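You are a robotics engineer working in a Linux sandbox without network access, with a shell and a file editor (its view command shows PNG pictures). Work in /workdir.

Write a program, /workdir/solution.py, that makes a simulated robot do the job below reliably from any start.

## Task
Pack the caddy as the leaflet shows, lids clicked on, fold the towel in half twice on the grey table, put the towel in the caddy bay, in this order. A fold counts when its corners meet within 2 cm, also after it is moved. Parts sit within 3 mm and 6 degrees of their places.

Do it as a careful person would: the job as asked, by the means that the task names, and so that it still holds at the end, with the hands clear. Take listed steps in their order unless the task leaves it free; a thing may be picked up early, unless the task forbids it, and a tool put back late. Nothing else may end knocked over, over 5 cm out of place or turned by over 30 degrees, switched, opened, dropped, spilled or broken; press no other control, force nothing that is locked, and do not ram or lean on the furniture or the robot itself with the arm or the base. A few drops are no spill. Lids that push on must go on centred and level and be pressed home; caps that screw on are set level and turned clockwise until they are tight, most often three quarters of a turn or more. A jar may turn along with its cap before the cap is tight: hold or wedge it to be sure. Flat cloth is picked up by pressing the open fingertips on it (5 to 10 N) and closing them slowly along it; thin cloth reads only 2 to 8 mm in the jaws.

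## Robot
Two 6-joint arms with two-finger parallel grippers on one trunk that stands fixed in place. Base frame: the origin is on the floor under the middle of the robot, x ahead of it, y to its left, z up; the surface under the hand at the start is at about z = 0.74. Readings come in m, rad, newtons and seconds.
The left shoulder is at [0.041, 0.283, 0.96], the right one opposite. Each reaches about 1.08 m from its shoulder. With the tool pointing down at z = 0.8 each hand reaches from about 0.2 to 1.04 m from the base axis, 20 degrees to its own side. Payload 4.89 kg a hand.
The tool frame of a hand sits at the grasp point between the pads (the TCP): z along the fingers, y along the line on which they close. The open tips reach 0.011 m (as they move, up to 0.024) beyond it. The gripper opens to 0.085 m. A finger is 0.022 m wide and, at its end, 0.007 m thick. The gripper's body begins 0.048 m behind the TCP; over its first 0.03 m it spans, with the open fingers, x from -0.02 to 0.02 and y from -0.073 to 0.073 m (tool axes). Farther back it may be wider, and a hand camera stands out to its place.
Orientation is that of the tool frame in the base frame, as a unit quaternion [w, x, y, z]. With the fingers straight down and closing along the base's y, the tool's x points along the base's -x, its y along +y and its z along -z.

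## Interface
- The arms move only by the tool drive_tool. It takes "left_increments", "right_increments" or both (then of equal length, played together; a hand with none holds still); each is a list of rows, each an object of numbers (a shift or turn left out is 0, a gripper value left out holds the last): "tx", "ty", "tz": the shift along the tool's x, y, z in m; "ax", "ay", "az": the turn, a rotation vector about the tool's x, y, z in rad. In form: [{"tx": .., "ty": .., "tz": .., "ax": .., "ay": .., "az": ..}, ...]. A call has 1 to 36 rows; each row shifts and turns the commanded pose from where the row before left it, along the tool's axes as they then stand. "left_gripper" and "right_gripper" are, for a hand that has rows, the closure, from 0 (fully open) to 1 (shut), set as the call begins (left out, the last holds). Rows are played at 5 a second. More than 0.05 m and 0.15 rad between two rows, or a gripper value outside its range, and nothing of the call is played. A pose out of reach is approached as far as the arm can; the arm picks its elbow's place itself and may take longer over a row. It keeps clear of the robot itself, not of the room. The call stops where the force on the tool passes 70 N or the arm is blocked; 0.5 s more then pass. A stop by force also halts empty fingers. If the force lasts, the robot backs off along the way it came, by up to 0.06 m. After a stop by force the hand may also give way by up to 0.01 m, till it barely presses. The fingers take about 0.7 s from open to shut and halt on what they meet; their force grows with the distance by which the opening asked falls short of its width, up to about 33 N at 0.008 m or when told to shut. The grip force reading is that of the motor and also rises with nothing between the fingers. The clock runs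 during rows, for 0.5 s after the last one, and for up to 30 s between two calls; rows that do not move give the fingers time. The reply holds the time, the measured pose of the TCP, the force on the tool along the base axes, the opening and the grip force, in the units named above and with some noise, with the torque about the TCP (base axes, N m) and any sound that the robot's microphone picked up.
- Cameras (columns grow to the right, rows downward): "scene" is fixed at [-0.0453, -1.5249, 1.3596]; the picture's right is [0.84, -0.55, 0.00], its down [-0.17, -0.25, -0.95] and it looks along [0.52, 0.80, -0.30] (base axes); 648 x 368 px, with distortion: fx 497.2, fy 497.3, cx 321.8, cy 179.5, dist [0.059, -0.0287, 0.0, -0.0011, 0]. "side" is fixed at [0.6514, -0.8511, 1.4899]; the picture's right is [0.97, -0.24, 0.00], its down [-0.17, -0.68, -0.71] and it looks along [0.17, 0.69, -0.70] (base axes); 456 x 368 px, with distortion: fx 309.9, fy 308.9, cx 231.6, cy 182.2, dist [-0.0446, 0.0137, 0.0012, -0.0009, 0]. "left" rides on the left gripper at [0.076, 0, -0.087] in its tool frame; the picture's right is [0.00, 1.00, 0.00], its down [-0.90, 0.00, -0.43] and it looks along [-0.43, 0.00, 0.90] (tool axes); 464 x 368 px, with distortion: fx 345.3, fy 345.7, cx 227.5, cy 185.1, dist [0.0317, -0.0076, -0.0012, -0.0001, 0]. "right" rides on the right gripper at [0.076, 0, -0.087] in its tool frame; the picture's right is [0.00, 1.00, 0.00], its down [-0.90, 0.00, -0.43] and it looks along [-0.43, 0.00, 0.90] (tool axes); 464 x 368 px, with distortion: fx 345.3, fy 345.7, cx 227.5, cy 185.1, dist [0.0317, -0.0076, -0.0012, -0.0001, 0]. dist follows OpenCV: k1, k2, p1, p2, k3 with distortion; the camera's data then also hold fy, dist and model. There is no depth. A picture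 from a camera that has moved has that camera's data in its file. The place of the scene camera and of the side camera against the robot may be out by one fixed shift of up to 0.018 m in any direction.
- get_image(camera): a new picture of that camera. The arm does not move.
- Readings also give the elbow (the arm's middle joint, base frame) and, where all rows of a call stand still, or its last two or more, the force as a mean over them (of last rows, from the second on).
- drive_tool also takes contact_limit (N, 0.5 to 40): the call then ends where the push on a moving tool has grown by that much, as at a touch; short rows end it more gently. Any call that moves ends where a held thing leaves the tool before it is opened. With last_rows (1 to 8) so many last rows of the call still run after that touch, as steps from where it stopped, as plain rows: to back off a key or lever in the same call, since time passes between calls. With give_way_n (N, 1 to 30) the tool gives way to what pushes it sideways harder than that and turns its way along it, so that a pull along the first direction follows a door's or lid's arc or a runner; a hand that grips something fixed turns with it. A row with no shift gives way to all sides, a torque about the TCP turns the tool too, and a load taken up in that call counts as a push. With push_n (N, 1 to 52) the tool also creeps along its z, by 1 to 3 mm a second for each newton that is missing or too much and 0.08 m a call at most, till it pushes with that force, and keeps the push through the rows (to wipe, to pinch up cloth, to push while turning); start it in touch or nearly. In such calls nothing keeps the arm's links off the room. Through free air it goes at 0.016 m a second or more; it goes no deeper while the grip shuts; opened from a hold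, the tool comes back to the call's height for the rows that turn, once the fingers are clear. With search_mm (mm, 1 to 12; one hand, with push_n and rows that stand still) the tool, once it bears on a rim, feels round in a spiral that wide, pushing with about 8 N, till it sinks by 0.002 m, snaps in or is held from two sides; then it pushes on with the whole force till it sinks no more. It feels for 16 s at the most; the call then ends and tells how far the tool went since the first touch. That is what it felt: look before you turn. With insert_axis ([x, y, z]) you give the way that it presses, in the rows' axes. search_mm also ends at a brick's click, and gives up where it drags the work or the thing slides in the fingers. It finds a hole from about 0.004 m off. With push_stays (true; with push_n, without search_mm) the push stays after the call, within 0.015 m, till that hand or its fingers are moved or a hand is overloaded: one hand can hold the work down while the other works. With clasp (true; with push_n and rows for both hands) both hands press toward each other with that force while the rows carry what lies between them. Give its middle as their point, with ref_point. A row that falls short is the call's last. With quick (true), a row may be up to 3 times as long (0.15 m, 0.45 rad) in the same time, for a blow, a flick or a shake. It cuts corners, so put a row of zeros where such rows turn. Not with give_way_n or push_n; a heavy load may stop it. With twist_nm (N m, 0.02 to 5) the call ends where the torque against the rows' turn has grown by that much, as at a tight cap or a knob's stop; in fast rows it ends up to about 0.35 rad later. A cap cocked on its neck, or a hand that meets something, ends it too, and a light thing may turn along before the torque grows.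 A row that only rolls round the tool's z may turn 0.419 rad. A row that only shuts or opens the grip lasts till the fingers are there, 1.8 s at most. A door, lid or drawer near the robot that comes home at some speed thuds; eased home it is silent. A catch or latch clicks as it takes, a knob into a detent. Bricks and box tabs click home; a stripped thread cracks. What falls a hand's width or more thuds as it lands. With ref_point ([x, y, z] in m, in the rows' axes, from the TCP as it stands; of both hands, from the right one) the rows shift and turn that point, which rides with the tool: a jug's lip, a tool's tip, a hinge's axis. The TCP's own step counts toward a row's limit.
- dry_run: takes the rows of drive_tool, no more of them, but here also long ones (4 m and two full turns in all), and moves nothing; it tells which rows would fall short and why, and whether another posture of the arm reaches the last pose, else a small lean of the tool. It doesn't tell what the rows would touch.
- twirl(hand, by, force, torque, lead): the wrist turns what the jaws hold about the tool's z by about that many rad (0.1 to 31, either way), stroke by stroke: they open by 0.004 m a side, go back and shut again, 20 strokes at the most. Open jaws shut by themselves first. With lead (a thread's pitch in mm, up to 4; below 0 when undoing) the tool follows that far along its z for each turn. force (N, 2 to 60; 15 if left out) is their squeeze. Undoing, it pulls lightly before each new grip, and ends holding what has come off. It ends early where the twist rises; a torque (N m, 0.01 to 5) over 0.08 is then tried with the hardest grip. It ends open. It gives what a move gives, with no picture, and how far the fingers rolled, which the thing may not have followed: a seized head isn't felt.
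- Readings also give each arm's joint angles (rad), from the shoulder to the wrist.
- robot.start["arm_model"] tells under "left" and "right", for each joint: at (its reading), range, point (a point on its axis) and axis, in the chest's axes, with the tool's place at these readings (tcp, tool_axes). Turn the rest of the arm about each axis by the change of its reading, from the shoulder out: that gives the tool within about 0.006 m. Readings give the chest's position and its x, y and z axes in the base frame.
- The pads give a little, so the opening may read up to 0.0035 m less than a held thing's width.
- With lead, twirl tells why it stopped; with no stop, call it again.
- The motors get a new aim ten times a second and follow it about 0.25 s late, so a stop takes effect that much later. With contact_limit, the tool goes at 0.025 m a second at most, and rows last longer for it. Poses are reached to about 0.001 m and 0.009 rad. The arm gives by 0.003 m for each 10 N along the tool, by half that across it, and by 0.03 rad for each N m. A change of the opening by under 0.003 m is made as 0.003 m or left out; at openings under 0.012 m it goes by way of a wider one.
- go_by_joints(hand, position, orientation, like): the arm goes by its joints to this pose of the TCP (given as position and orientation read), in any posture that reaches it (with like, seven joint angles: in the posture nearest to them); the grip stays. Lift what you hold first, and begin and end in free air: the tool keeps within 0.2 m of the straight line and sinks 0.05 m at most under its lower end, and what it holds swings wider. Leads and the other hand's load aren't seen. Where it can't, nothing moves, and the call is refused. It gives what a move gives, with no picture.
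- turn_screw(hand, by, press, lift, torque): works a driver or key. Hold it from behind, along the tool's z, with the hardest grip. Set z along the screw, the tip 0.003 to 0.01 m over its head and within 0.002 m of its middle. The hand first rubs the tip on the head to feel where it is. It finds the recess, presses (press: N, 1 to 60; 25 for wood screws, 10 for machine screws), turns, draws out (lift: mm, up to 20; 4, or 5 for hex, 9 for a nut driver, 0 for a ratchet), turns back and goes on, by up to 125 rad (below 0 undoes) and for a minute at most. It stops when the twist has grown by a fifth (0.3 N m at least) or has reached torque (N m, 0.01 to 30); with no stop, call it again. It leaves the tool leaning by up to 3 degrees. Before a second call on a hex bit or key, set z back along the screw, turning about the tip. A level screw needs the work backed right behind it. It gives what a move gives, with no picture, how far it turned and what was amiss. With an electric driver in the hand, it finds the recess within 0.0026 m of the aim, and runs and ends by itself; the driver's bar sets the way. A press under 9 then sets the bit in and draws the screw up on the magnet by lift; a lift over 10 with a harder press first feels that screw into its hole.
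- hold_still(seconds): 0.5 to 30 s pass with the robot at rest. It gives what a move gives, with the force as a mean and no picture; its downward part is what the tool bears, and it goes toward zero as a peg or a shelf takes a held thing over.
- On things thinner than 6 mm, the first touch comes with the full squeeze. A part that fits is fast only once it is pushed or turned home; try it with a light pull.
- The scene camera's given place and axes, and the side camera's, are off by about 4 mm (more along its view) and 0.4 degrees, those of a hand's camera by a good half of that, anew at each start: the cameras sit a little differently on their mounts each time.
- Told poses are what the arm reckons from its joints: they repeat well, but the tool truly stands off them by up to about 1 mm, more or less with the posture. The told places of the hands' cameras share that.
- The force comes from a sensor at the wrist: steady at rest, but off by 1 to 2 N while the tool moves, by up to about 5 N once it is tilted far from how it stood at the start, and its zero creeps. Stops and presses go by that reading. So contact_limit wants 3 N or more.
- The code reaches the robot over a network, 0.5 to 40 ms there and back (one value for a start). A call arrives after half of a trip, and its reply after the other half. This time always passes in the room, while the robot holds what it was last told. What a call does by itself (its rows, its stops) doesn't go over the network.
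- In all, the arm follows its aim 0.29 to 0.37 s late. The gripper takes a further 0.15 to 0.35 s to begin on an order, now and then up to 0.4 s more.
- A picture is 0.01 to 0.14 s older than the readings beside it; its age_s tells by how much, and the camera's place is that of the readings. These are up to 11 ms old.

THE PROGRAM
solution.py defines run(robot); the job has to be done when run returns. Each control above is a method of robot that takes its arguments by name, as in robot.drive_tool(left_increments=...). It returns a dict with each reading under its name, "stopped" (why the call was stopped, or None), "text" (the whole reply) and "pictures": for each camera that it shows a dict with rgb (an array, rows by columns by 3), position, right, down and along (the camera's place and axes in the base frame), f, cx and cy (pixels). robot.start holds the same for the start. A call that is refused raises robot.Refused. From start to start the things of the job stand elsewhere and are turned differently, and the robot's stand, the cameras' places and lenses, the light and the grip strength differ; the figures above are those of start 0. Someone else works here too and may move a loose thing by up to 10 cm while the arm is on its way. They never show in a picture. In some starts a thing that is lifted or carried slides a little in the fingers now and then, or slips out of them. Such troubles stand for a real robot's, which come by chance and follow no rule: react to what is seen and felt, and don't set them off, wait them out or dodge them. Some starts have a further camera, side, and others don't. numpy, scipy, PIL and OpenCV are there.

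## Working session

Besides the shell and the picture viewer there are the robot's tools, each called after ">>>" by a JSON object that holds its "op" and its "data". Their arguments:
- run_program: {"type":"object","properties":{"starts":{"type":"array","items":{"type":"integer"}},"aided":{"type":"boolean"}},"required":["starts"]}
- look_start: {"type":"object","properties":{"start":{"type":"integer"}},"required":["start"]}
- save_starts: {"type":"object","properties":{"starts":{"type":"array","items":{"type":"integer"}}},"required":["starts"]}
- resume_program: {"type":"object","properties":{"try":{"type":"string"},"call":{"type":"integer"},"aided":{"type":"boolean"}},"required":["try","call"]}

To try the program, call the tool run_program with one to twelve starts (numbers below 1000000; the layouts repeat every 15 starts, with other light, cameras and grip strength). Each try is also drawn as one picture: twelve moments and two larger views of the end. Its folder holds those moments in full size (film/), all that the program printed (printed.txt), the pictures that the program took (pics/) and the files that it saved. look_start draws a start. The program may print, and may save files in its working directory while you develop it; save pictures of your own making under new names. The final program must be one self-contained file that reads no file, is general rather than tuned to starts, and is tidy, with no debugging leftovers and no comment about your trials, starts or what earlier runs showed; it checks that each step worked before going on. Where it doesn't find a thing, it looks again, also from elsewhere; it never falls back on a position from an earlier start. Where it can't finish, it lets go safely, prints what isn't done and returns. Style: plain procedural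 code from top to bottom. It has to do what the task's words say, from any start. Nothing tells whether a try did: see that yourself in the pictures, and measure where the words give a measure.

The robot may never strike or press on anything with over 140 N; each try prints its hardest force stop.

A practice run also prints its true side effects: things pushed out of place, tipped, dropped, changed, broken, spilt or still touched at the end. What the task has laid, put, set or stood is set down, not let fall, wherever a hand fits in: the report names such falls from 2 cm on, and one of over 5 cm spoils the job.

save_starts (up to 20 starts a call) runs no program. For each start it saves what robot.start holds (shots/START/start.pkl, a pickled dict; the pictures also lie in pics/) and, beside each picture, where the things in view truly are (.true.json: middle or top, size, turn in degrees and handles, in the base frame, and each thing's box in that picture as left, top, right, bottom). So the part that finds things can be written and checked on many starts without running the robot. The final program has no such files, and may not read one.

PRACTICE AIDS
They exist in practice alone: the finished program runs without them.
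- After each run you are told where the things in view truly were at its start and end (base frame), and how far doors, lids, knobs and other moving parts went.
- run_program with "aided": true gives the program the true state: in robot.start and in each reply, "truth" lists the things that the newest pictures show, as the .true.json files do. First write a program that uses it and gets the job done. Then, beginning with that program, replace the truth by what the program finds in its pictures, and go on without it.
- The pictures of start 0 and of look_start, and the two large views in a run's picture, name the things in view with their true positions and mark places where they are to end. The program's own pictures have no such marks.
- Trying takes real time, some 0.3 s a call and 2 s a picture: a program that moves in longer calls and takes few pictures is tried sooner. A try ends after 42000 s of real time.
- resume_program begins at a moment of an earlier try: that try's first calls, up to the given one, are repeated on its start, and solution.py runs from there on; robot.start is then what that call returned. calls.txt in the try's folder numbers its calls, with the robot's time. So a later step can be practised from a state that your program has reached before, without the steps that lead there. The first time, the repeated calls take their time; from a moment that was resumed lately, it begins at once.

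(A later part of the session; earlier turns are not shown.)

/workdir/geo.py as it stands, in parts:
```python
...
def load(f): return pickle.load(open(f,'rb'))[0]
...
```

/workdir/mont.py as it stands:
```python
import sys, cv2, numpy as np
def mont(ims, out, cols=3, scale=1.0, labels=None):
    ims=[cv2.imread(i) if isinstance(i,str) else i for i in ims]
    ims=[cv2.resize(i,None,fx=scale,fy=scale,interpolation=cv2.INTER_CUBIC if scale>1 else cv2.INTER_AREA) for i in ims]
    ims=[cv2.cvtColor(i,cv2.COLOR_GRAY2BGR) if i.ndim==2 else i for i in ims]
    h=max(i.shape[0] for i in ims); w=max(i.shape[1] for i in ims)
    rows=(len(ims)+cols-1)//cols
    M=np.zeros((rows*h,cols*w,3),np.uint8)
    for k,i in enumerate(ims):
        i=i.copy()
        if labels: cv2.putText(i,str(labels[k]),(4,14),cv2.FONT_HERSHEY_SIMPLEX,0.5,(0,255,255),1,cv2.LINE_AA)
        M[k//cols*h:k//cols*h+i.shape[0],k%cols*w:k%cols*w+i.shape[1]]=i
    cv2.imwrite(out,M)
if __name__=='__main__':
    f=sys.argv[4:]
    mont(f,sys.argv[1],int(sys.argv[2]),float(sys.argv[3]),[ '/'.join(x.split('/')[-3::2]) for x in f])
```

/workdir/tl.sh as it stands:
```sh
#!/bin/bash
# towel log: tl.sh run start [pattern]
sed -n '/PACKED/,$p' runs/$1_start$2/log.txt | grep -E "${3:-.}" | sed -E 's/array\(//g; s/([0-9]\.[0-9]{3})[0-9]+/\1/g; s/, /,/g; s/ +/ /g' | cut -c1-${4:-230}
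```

View /workdir/v/p9.png

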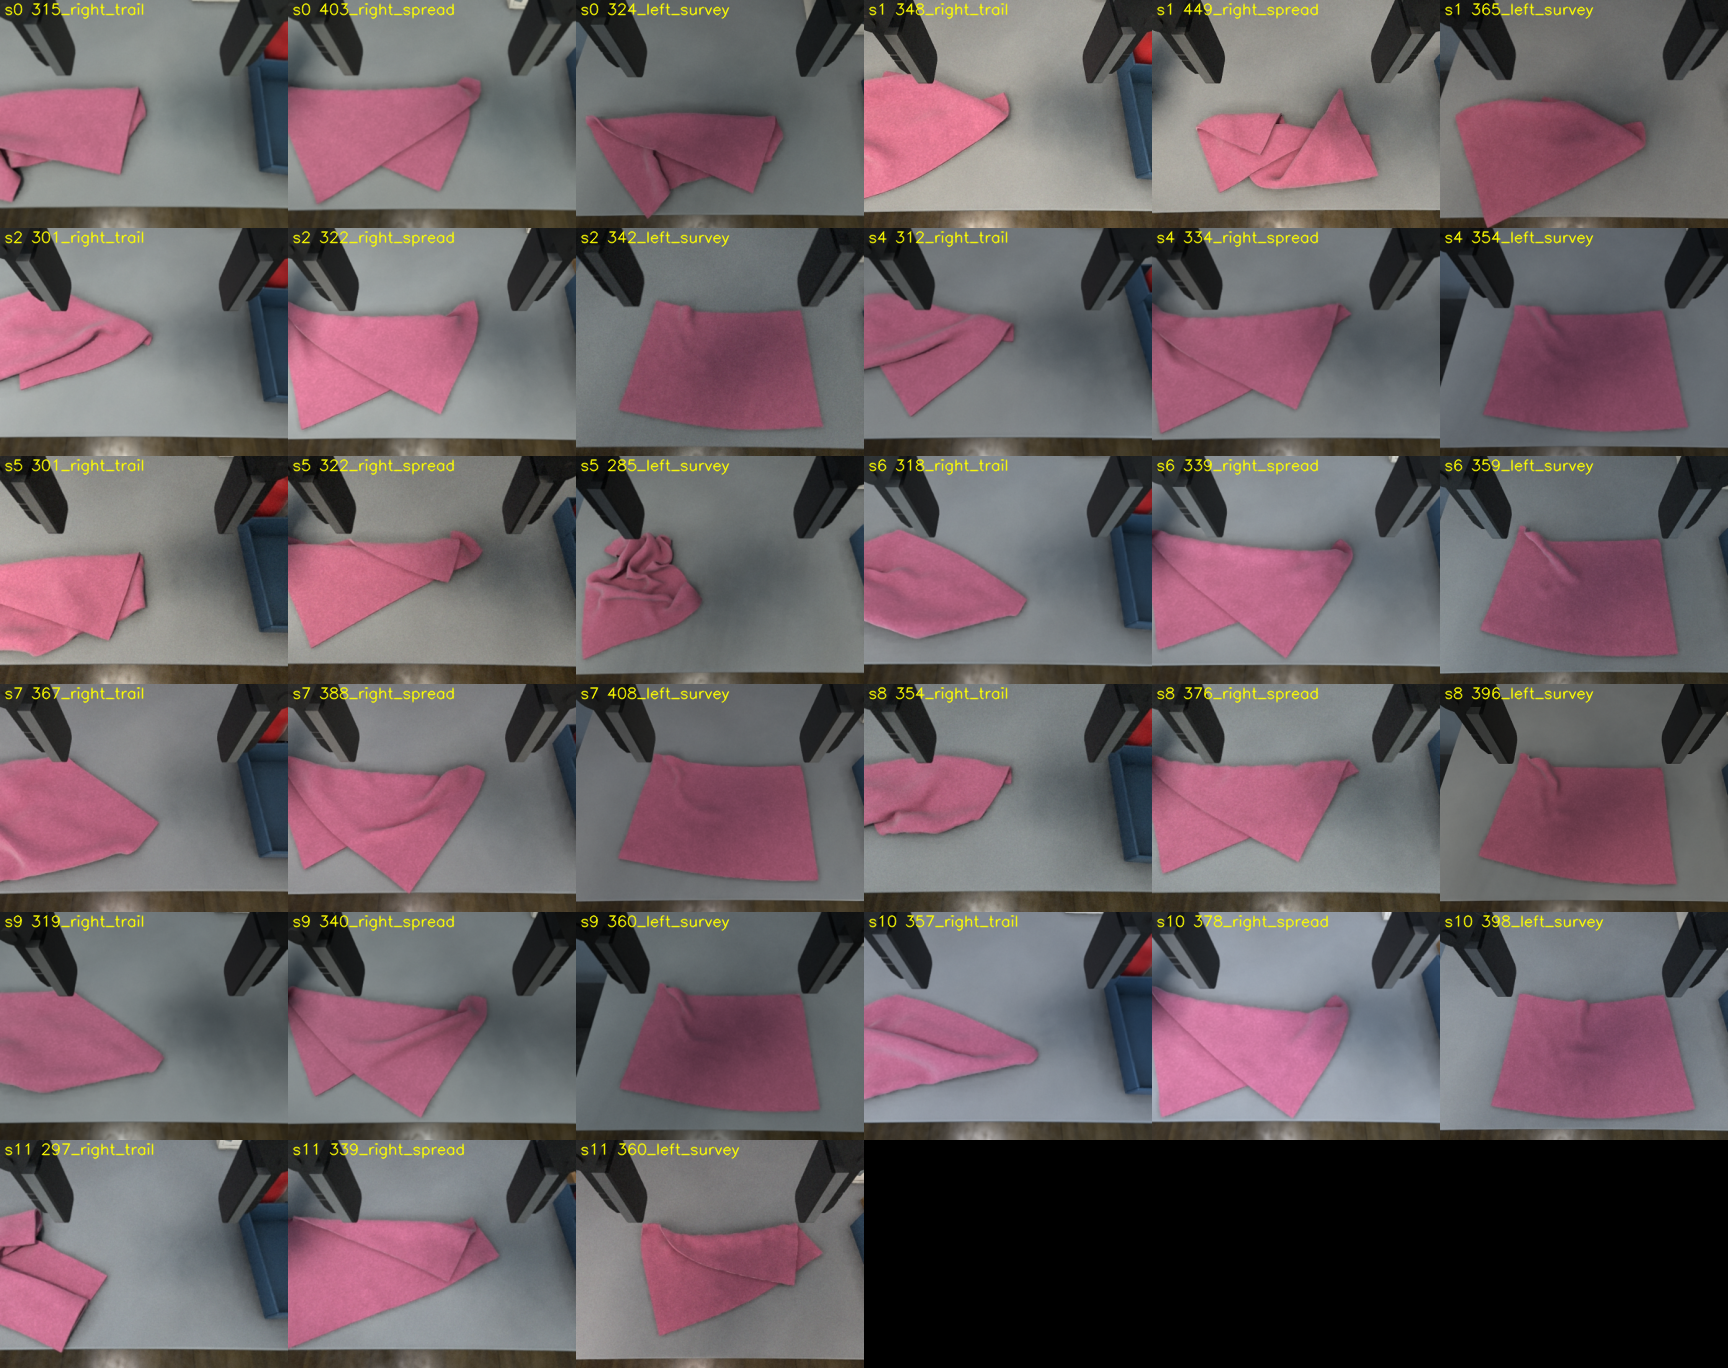

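```bash
cd /workdir && for s in 2 4 6 7 9; do echo "== $s"; ./tl.sh 009 $s "PEEK (hang |trailed|draped|flat|fold|over|in bay|end|hang4)|rectangle|trouble|Not done|goal|variant|!" 215 | sed -E 's/^\[[^]]*\] //; s/PEEK //' | head -${N:-13}; done
```

```text
== 2
hang [[702,-90,486],[731,-97,254],[748,-70,24],[697,30,146]] d [234,465,361,232,170,166] open 0.110 top 507 tips [[700,-90,485]]
trailed [[722,373,43],[714,193,10],[751,-66,3],[667,152,3]] d [183,442,231,262,63,234] open 0.510 top 57 tips [[720,372,42]]
draped [[832,342,8],[609,237,4],[826,-70,8],[635,6,3]] d [247,412,390,376,232,206] open 0.570 top 33 tips [[830,343,8],[830,-63,8]]
draped [[887,254,9],[663,294,5],[633,-121,3],[886,-95,11]] d [228,453,349,416,448,254] open 0.920 top 34 tips [[885,256,9],[886,-96,9]]
flat [[936,255,8],[663,294,5],[633,-120,3],[904,-114,15]] d [276,482,370,415,474,271] open 0.950 top 28 tips []
rectangle ((0.298),(0.417)) 0.885 [[0.627,-0.120],[0.903,-0.143],[0.937,0.255],[0.658,0.296]] all seen 0.992
hang [[702,-87,498],[644,-30,246],[683,-115,3],[643,15,113]] d [265,496,403,260,140,175] open 0.120 top 498 tips [[701,-90,485]]
trailed [[725,370,54],[723,266,3],[663,-101,3],[735,127,3]] d [116,478,248,372,140,239] open 0.530 top 54 tips [[722,370,40]]
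draped [[832,341,22],[596,253,4],[830,-64,14],[735,66,3]] d [253,405,292,394,233,161] open 0.440 top 31 tips [[831,342,9],[830,-63,10]]
draped [[887,254,22],[728,79,4],[771,-184,9],[806,-107,17]] d [237,453,370,267,202,85] open 0.380 top 36 tips [[885,254,9],[885,-97,8]]
flat [[887,262,13],[729,78,4],[769,-183,13],[798,-105,17]] d [243,460,378,264,196,83] open 0.380 top 35 tips []
rectangle ((0.169),(0.464)) 0.569 [[0.738,-0.190],[0.908,-0.182],[0.887,0.266],[0.716,0.273]] all seen 0.995
Not done: not flat
== 4
hang [[702,-90,485],[720,-82,261],[787,-80,34],[675,-13,146]] d [225,459,349,237,141,172] open 0.120 top 513 tips [[699,-90,483]]
trailed [[725,369,41],[751,171,4],[760,-68,3],[626,99,3]] d [203,440,290,239,144,214] open 0.520 top 69 tips [[721,370,41]]
draped [[831,342,8],[604,245,3],[820,-85,4],[641,20,3]] d [247,427,374,394,228,208] open 0.560 top 37 tips [[830,344,8],[829,-63,9]]
draped [[887,250,8],[656,292,3],[630,-124,3],[885,-93,9]] d [235,454,343,417,448,257] open 0.910 top 36 tips [[885,253,7],[885,-94,9]]
flat [[921,265,8],[654,292,3],[630,-124,3],[900,-109,20]] d [268,486,375,417,471,271] open 0.950 top 30 tips []
rectangle ((0.295),(0.416)) 0.889 [[0.626,-0.122],[0.903,-0.135],[0.924,0.267],[0.651,0.294]] all seen 0.984
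hang [[699,-86,498],[677,-137,230],[757,-130,3],[645,-46,112]] d [274,500,392,241,152,177] open 0.110 top 498 tips [[700,-89,485]]
trailed [[723,369,53],[636,155,3],[790,-96,3],[624,111,3]] d [236,472,281,294,46,265] open 0.590 top 53 tips [[721,370,40]]
! haul<drape<spread<do_towel ['stopped in row 8 (right hand): the held thing left the tool; the commanded pose is now the measured one']
spread trouble the towel slipped or caught: stopped in row 8 (right hand): the held thing left the tool; the commanded pose is now the measured one
flat [[819,358,20],[613,265,3],[753,-48,17],[589,154,0]] d [227,411,308,343,114,261] open 0.460 top 37 tips []
rectangle ((0.206),(0.425)) 0.599 [[0.555,-0.013],[0.757,-0.052],[0.831,0.369],[0.630,0.404]] all seen 1.000
Not done: not flat
== 6
hang [[699,-14,491],[692,-23,251],[720,-36,20],[772,86,133]] d [240,472,379,233,179,174] open 0.140 top 504 tips [[701,-16,482]]
trailed [[720,444,48],[729,284,3],[697,-11,3],[748,231,4]] d [166,458,219,297,56,247] open 0.480 top 61 tips [[720,444,39]]
draped [[831,417,17],[619,335,3],[831,14,7],[606,118,3]] d [228,403,374,385,217,248] open 0.580 top 30 tips [[830,418,8],[830,13,8]]
draped [[886,330,19],[677,379,3],[628,-31,6],[886,-18,9]] d [215,444,348,413,449,258] open 0.900 top 31 tips [[884,330,9],[885,-20,8]]
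flat [[941,328,11],[677,379,3],[628,-31,6],[897,-26,17]] d [269,476,357,413,461,269] open 0.920 top 38 tips []
rectangle ((0.296),(0.411)) 0.856 [[0.627,-0.031],[0.899,-0.063],[0.944,0.325],[0.675,0.377]] all seen 1.000
hang [[701,-14,501],[645,-47,241],[759,19,21],[702,-78,128]] d [268,485,378,256,130,155] open 0.110 top 501 tips [[701,-16,484]]
trailed [[724,445,56],[637,257,3],[767,-6,3],[643,135,19]] d [214,456,323,293,123,188] open 0.490 top 56 tips [[720,445,39]]
draped [[833,414,25],[608,310,3],[832,14,8],[598,130,3]] d [249,400,369,371,180,261] open 0.600 top 25 tips [[830,417,9],[830,12,8]]
draped [[888,327,25],[646,375,3],[628,-38,8],[885,-19,10]] d [248,448,346,413,461,258] open 0.950 top 25 tips [[884,331,8],[885,-21,9]]
flat [[912,347,5],[646,376,3],[628,-38,8],[895,-31,17]] d [268,478,379,414,477,267] open 0.980 top 25 tips []
rectangle ((0.288),(0.412)) 0.923 [[0.627,-0.038],[0.902,-0.046],[0.914,0.344],[0.643,0.373]] all seen 0.989
goal left [0.665 0.343] mate [[ 0.627 -0.038]
== 7
hang [[700,-61,485],[694,-71,264],[694,-73,32],[741,54,147]] d [221,453,359,232,178,178] open 0.120 top 510 tips [[702,-62,483]]
trailed [[718,397,41],[749,187,3],[706,-57,3],[728,176,3]] d [216,456,224,248,24,234] open 0.620 top 62 tips [[720,396,38]]
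draped [[829,371,11],[632,268,3],[832,-34,7],[600,81,3]] d [222,405,370,362,190,259] open 0.570 top 33 tips [[830,370,9],[829,-34,8]]
draped [[884,285,10],[676,332,3],[632,-80,9],[886,-67,8]] d [213,444,352,414,451,254] open 0.900 top 31 tips [[884,283,8],[885,-69,8]]
flat [[942,292,10],[676,332,3],[631,-80,9],[899,-83,19]] d [269,485,378,414,471,268] open 0.960 top 26 tips []
rectangle ((0.287),(0.414)) 0.906 [[0.630,-0.083],[0.902,-0.112],[0.943,0.290],[0.674,0.328]] all seen 0.984
goal left [0.693 0.297] mate [[ 0.630 -0.083]
goal right [ 0.660 -0.029] mate [[ 0.630 -0.083]
over [[693,302,20],[686,333,3],[639,-78,10],[653,-37,30]] d [36,384,341,414,372,48] open 0.540 top 31 tips [[693,298,14],[660,-30,14]]
rectangle ((0.162),(0.421)) 0.919 [[0.634,-0.085],[0.770,-0.099],[0.822,0.320],[0.680,0.329]] all seen 1.000
fold1 [[692,305,13],[682,333,3],[635,-81,9],[644,-47,9]] d [31,390,355,417,382,35] open 0.560 top 29 tips []
fold 2 variant 1 0
Not done: the towel isn't in the fingers
== 9
hang [[694,-90,484],[726,-68,252],[747,-109,26],[775,5,139]] d [235,461,367,231,143,163] open 0.140 top 506 tips [[699,-91,483]]
trailed [[716,370,42],[725,231,3],[696,-88,3],[769,153,3]] d [145,460,227,320,90,252] open 0.560 top 59 tips [[721,370,41]]
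draped [[827,345,9],[637,230,3],[829,-66,8],[603,45,3]] d [222,411,374,353,188,252] open 0.550 top 31 tips [[829,342,7],[830,-64,9]]
draped [[883,257,10],[674,298,3],[634,-113,8],[884,-96,10]] d [213,446,353,413,447,251] open 0.920 top 26 tips [[885,254,8],[885,-97,9]]
flat [[940,252,9],[674,298,3],[634,-113,8],[898,-109,21]] d [270,476,364,413,465,264] open 0.940 top 35 tips []
rectangle ((0.293),(0.413)) 0.880 [[0.630,-0.116],[0.904,-0.141],[0.944,0.248],[0.669,0.296]] all seen 0.986
hang [[699,-88,486],[644,-104,235],[715,-20,11],[738,-148,125]] d [257,480,368,250,151,173] open 0.100 top 495 tips [[698,-88,485]]
trailed [[724,370,41],[644,207,3],[736,-84,3],[659,9,17]] d [186,456,368,305,199,122] open 0.530 top 49 tips [[722,369,40]]
draped [[833,341,15],[614,239,3],[830,-64,9],[598,55,3]] d [242,405,370,372,185,261] open 0.600 top 22 tips [[831,341,15],[829,-64,9]]
draped [[889,254,16],[648,296,3],[632,-118,9],[884,-95,9]] d [245,452,349,414,457,253] open 0.940 top 23 tips [[886,255,15],[884,-96,9]]
flat [[916,272,13],[650,296,3],[632,-118,9],[896,-109,21]] d [267,482,382,414,474,264] open 0.970 top 23 tips []
rectangle ((0.288),(0.415)) 0.925 [[0.628,-0.121],[0.904,-0.130],[0.918,0.284],[0.645,0.294]] all seen 0.959
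Not done: the towel's corner isn't where it was seen
```

```bash
cd /workdir && for s in 2 4 6 7; do ./tl.sh 009 $s "heap corners|PEEK heap" 260 | head -2| sed -E 's/^\[[^]]*\] //; s/PEEK //'; done; echo; ./tl.sh 009 6 "." 200 | sed -n '/goal left/,$p' | sed -E 's/^\[[^]]*\] //; s/PEEK //' | grep -v -E "^ ?\[" ; ./tl.sh 009 7 "." 200 | sed -n '/fold 2 var/,$p' | sed -E 's/^\[[^]]*\] //; s/PEEK //'; ls runs/009_start6/ | tail -32 | tr '\n' ' '
```

```text
heap [[921,364,3],[934,206,3],[834,229,47],[688,360,3]] d [159,167,233,112,290,201] open 0.410 top 56 tips []
heap corners [([0.800,0.135]),95,(1.6)),([0.967,0.208]),129,(3.3)),([0.979,0.245]),176,(5.3)),([0.921 ,0.363]),47,(3.7)),([0.683,0.360]),87,(1.1))]
heap [[856,258,4],[876,99,3],[751,114,70],[619,255,3]] d [160,190,237,143,301,204] open 0.420 top 70 tips []
heap corners [([0.755,0.035]),102,(0.9)),([0.803,0.07 ]),68,(6.6)),([0.902 ,0.109]),136,(3.1)),([0.856,0.263]),54,(2.0)),([0.615,0.257]),85,(0.8))]
heap [[876,424,3],[890,267,2],[762,206,20],[639,424,3]] d [158,247,237,143,296,251] open 0.430 top 57 tips []
heap corners [([0.757,0.199]),117,(2.0)),([0.918,0.262]),97,(2.5)),([0.929,0.309 ]),177,(7.4)),([0.875,0.422]),56,(3.7)),([0.637,0.422]),87,(0.7))]
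heap [[889,358,3],[885,196,3],[785,249,46],[656,398,3]] d [162,157,236,121,305,202] open 0.390 top 58 tips []
heap corners [([0.664,0.252]),124,(1.0)),([0.753,0.157]),95,(1.0)),([0.904,0.19 ]),95,(3.1)),([0.887,0.353]),50,(3.3)),([0.655,0.395]),87,(0.9))]

goal left [0.665 0.343] mate [[ 0.627 -0.038]
goal right [0.656 0.007] mate [[ 0.627 -0.038]
holding [('right',0.002)),('left',0.002))]
mid [[778,336,99],[654,369,3],[641,-43,9],[766,-2,106]] d [160,413,338,412,401,163] open 0.660 top 106 tips [[778,335,96],[766,-1,93]]
holding [('right',0.002)),('left',0.002))]
over [[667,345,14],[646,363,3],[642,-43,9],[657,7,23]] d [30,389,338,406,357,54] open 0.530 top 40 tips [[666,344,11],[657,8,10]]
opened [[652,331,27],[647,360,3],[642,-40,8],[642,-2,18]] d [38,372,333,400,362,39] open 0.540 top 36 tips []
rectangle ((0.160),(0.420)) 0.900 [[0.640,-0.041],[0.772,-0.052],[0.779,0.367],[0.643,0.357]] all seen 1.000
fold1 [[652,331,27],[647,360,3],[642,-40,8],[641,-3,13]] d [38,372,334,400,363,37] open 0.540 top 36 tips []
fold 2 variant 0 0
pressed {'left': (0.006)} [[-0.6,-1.3, 3.6])]
step 0.055 [(0.055),[-20.054, 19.271, 4.299]),[-0.5,-0.9, 3.9]))]
step 0.041 [(0.041),[-14.42 , 13.876, 4.117]),[ 0. ,-0.3, 3.5]))]
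step 0.027 [(0.027),[-10.429, 9.366, 4.329]),[-0.3,-0.5, 3. ]))]
step 0.013 [(0.013),[-4.023, 3.513, 3.848]),[ 0.9,-0.4, 5. ]))]
step 0.000 [(0.004),[ 0.347,-0.159 , 3.596]),[-0.6, 2.6, 5.5]))]
pinched [[662,332,21],[675,334,3],[642,-40,8],[641,-3,13]] d [22,373,336,375,339,37] open 0.520 top 37 tips [[673,330,4]]
holding [('left',0.004))]
goal left [ 0.665 -0.010] mate [[ 0.640 -0.041]
holding [('left',0.003))]
mid [[657,159,170],[674,162,156],[642,-40,8],[641,-3,13]] d [22,257,226,252,221,37] open 0.340 top 170 tips [[669,160,155]]
holding [('left',0.003))]
over [[653,-12,39],[670,-12,22],[642,-40,8],[640,-3,6]] d [24,43,37,42,35,37] open 0.280 top 48 tips [[665,-10,22]]
opened [[630,-24,20],[655,-25,38],[642,-40,8],[641,-3,9]] d [31,23,26,36,39,37] open 0.280 top 48 tips []
rectangle ((0.169),(0.213)) 0.890 [[0.619,-0.043],[0.772,-0.049],[0.803,0.139],[0.633,0.166]] all seen 1.000
fold2 [[630,-24,14],[649,-23,37],[642,-40,8],[641,-3,9]] d [30,21,24,34,35,37] open 0.290 top 48 tips []
pressed {'right': (0.012)} [[0. ,0.5,6. ])]
step 0.055 [(0.055),[ -1.445,-27.268, 8.430]),[0.6,0.6,4.4]))]
step 0.041 [(0.041),[ -1.858,-20.442, 8.234]),[-0.1,-0.6, 3.5]))]
step 0.027 [(0.027),[ -0.678,-12.681, 7.563]),[-0.1, 0.7, 4.1]))]
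step 0.013 [(0.014),[-0.379,-5.566, 7.201 ]),[0.5,0.4,4.9]))]
step 0.000 [(0.008),[ 0.189, 0.558,10.469]),[0.4,0.4,5.5]))]
pinched [[630,-13,15],[657,-10,36],[651,-10,20],[640,6,6]] d [34,22,23,17,38,24] open 0.260 top 48 tips [[678,-5,10]]
holding [('right',0.008))]
holding [('right',0.007))]
hang4 [[633,92,221],[662,106,241],[656,98,228],[646,95,206]] d [38,25,20,16,40,24] open 0.110 top 241 tips [[684,95,216]]
holding [('right',0.007))]
above bay [[677,-235,171],[707,-221,194],[702,-230,181],[693,-234,159]] d [40,27,20,17,40,24] open 0.150 top 194 tips [[729,-232,170]]
holding [('right',0.007))]
in bay [[676,-372,10],[698,-365,48],[693,-373,35],[684,-365,9]] d [44,30,11,16,41,29] open 0.240 top 56 tips [[720,-375,23]]
opened [[675,-363,8],[696,-374,37],[683,-393,10],[684,-357,7]] d [37,31,11,35,37,36] open 0.260 top 51 tips []
rectangle ((0.173),(0.219)) 0.798 [[0.684,-0.394],[0.845,-0.394],[0.822,-0.195],[0.649,-0.195]] all seen 1.000
in caddy frame [[-0.048,-0.080],[0.111,-0.070],[0.075,0.126],[-0.096,0.116]]
end [[672,-365,11],[692,-379,37],[683,-394,13],[683,-361,11]] d [36,31,12,30,33,33] open 0.260 top 51 tips []
wall 4283.495
fold 2 variant 1 0
pressed {'left': (0.005)} [[-1.3, 0.4, 4.9])]
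pinched [[685,316,4],[672,345,3],[637,-64,10],[645,-31,9]] d [32,383,349,411,377,34] open 0.550 top 28 tips [[690,319,5]]
holding [('left',0.))]
Not done: the towel isn't in the fingers
wall 3659.277
412_scene_draped.png 414_scene_opened.png 417_left_survey.pkl 418_right_flat.png 420_left_pinch.pkl 421_right_pinch.pkl 428_scene_pinched.png 430_scene_mid.png 432_scene_over.png 434_scene_opened.png 437_left_survey.pkl 438_right_fold1.png 448_right_pinched.png 450_right_mid.png 452_right_over.png 454_right_opened.png 457_left_survey.pkl 458_right_fold2.png 469_left_pinched.png 471_left_hang4.png 473_left_abovebay.png 475_left_inbay.png 477_left_opened.png 480_right_do_towel.pkl 481_left_end.png calls.txt film film.png log.txt pics printed.txt solution.py 
```

```bash
cd /workdir && python3 - <<'EOF'
import glob,pickle,cv2
from mont import mont
d='runs/009_start6/'
n='417_left_survey.pkl 437_left_survey.pkl 438_right_fold1.png 448_right_pinched.png 450_right_mid.png 452_right_over.png 457_left_survey.pkl 458_right_fold2.png 469_left_pinched.png 471_left_hang4.png 475_left_inbay.png 480_right_do_towel.pkl'.split()
ims=[pickle.load(open(d+x,'rb'))[0]['rgb'][::-1,::-1,::-1] if x.endswith('pkl') else cv2.imread(d+x) for x in n]
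mont(ims,'v/p9b.png',4,0.95,n)
EOF
```

```text
(no output)
```

View /workdir/v/p9b.png

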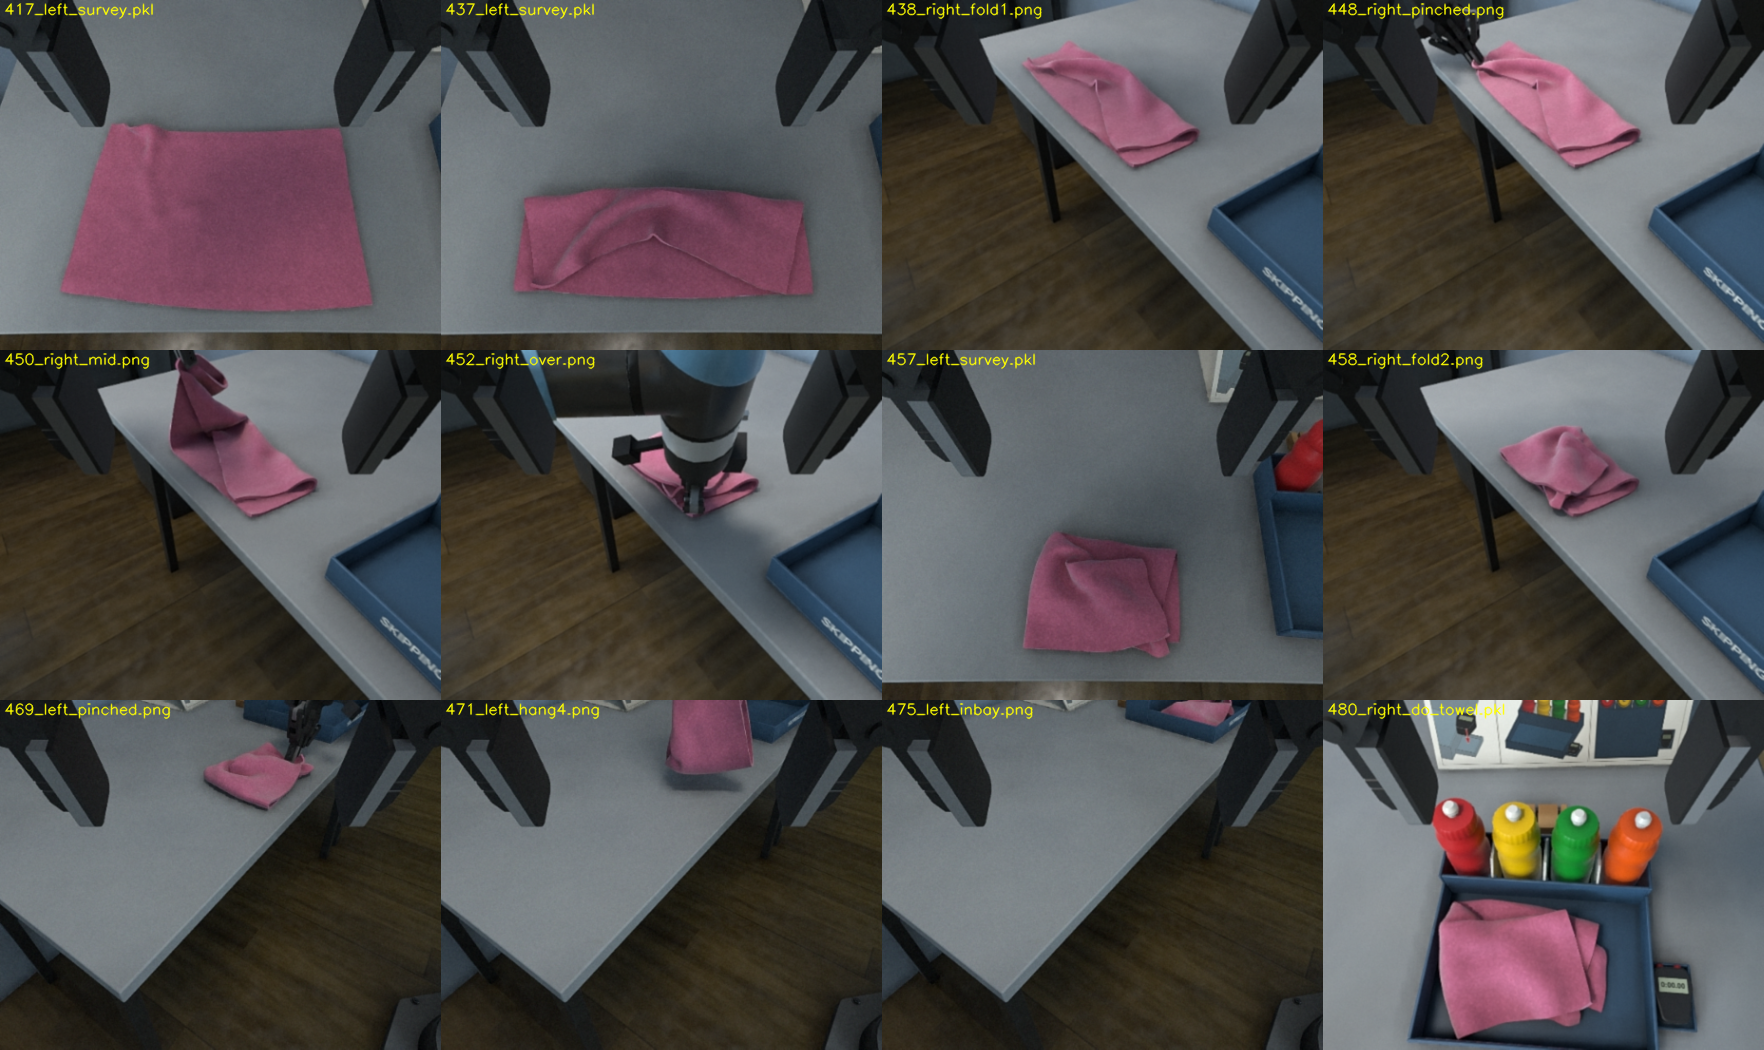

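```bash
cd /workdir && grep -h -E "Trying|GAVE|!" runs/009_start*/log.txt | grep -v -E "pinch|haul" | cut -c1-200 | awk '{$1="";$2="";$3=""; print}' | sort | uniq -c | sort -rn | head -20; echo; sed -n 1,40p runs/009_start7/log.txt | cut -c1-190; echo; grep -n -B3 -A6 "left the tool" runs/009_start3/log.txt | cut -c1-190 | head -30
```

```text
     31    ! wait<press_lid<click_lid ['heard: snap']
     13    ! wait<click_lid ['heard: snap']
     10    Trying again: missed the red bottle
      7    Trying again: what the hand held slipped out of the fingers
      5    GAVE UP gave up after several tries
      3    Trying again: the red bottle isn't where it was seen
      2    Trying again: no divider seen in the rack
      2    ! move<carry<stow_bottle ['stopped in row 5 (right hand): the held thing left the tool; the commanded pose is now the measured one']
      1    Trying again: the fingers met something at the black stopwatch
      1    Trying again: the bottle doesn't go into its compartment
      1    ! move<pick_divider<insert_divider ['stopped in row 5 (right hand): the held thing left the tool; the commanded pose is now the measured one']
      1    ! move<insert_divider ['stopped in row 6 (right hand): the held thing left the tool; the commanded pose is now the measured one']
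      1    ! move<carry<stow_bottle ['stopped in row 7 (right hand): the held thing left the tool; the commanded pose is now the measured one']
      1    ! move<carry<stow_bottle ['stopped in row 6 (right hand): the held thing left the tool; the commanded pose is now the measured one']
      1    ! move<carry<click_lid ['stopped in row 7 (right hand): the held thing left the tool; the commanded pose is now the measured one']

[   3.5 c3] find_caddy -> [ 0.7403 -0.3584 -0.0011]
[  19.6 c13] calibrated [ 0.7392 -0.36   -0.0028] [-2.1697 -1.1536 -2.4522  1.4487 -0.3929 -2.0953]
[  21.0 c15] find_rack -> [ 0.961 -0.358  0.   ]
[  22.3 c17] read_leaflet -> ['red', 'yellow', 'green', 'orange']
[  26.2 c19] find_dividers -> [array([ 0.9633, -0.396 , -0.0042]), array([ 0.9635, -0.36  , -0.0003]), array([ 0.9634, -0.324 , -0.0035])]
[  36.4 c24]    ! move<pick_divider<insert_divider ['stopped in row 5 (right hand): the held thing left the tool; the commanded pose is now the measured one']
[  36.4 c24] Trying again: what the hand held slipped out of the fingers
[  39.7 c27] find_caddy -> [ 0.7386 -0.36   -0.002 ]
[  43.5 c29] find_dividers -> [array([ 0.9647, -0.3973,  0.0005]), array([ 0.9635, -0.3602, -0.0038]), array([ 0.9636, -0.3242, -0.0037])]
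[  55.4 c36] track [ 0.0009 -0.0003 -0.0024] 59 0.9655
[  62.7 c41] divider at (0, 0) [ -0.2483   0.6288 -11.5613] [1.1 1.5 1.6]
[  65.8 c42] divider short 0.0001 [0.8 2.  2.7]
[  72.4 c46] find_dividers -> [array([ 0.9633, -0.3599, -0.0049]), array([ 0.9634, -0.324 , -0.005 ])]
[  84.4 c53] track [-0.     -0.0006 -0.0024] 51 0.9423
[  91.5 c58] divider at (0, 0) [ -0.3443   0.5045 -11.7613] [0.7 1.6 1.6]
[  94.6 c59] divider short 0.0003 [0.8 1.1 2.4]
[ 101.2 c63] find_dividers -> [array([ 0.9635, -0.324 , -0.0037])]
[ 112.7 c69]    ! move<insert_divider ['stopped in row 6 (right hand): the held thing left the tool; the commanded pose is now the measured one']
[ 112.7 c69] Trying again: what the hand held slipped out of the fingers
[ 115.8 c72] find_caddy -> [ 0.7396 -0.3606 -0.0068]
[ 119.7 c74] find_dividers -> []
[ 123.5 c76] find_rack -> [ 0.962 -0.36   0.   ]
[ 123.5 c76] Trying again: no divider seen in the rack
[ 125.9 c79] find_caddy -> [ 0.7396 -0.3607 -0.0077]
[ 129.7 c81] find_dividers -> []
[ 133.6 c83] find_rack -> [ 0.963 -0.36   0.   ]
[ 133.6 c83] Trying again: no divider seen in the rack
[ 136.0 c86] find_caddy -> [ 0.7394 -0.3605 -0.007 ]
[ 136.0 c86] GAVE UP gave up after several tries
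[ 144.8 c91] sight ('bottle', 'red') -> [ 0.8608 -0.0684  0.    ]
[ 151.8 c95] pick ('bottle', 'red') -> True
[ 157.4 c97] track [-0.0001  0.     -0.004 ] 49 0.9583
[ 162.9 c99] bottle short -0.0007 [0.  0.4 1.9]
[ 165.4 c102] bottle off [-0.0006 -0.0008] 0.5098
[ 173.2 c107] sight ('bottle', 'green') -> [ 0.7838 -0.1683  0.    ]
[ 182.2 c113] pick ('bottle', 'green') -> True
[ 191.3 c116] track [ 0.0004 -0.0004  0.0039] 65 0.8769
[ 196.8 c118] bottle short -0.0004 [0.2 1.2 0.7]
[ 199.3 c121] bottle off [0.0002 0.001 ] 0.5784
[ 207.2 c126] sight ('bottle', 'yellow') -> [0.8498 0.0535 0.    ]

16-[ 118.6 c73] divider short 0.0000 [1.3 0.8 1.3]
17-[ 129.9 c80] sight ('bottle', 'red') -> [ 0.8573 -0.2299  0.    ]
18-[ 138.3 c85] pick ('bottle', 'red') -> True
19:[ 140.4 c86]    ! move<carry<stow_bottle ['stopped in row 7 (right hand): the held thing left the tool; the commanded pose is now the measured one']
20-[ 140.4 c86] Trying again: what the hand held slipped out of the fingers
21-[ 143.5 c89] find_caddy -> [ 0.7356 -0.4495  0.0472]
22-[ 165.5 c102] sight ('bottle', 'red') -> [ 0.7196 -0.2753  0.    ]
23-[ 173.0 c107] Trying again: missed the red bottle
24-[ 176.3 c110] find_caddy -> [ 0.736  -0.4495  0.0452]
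25-[ 202.0 c123] sight ('bottle', 'red') -> [ 0.7198 -0.2746  0.    ]
```

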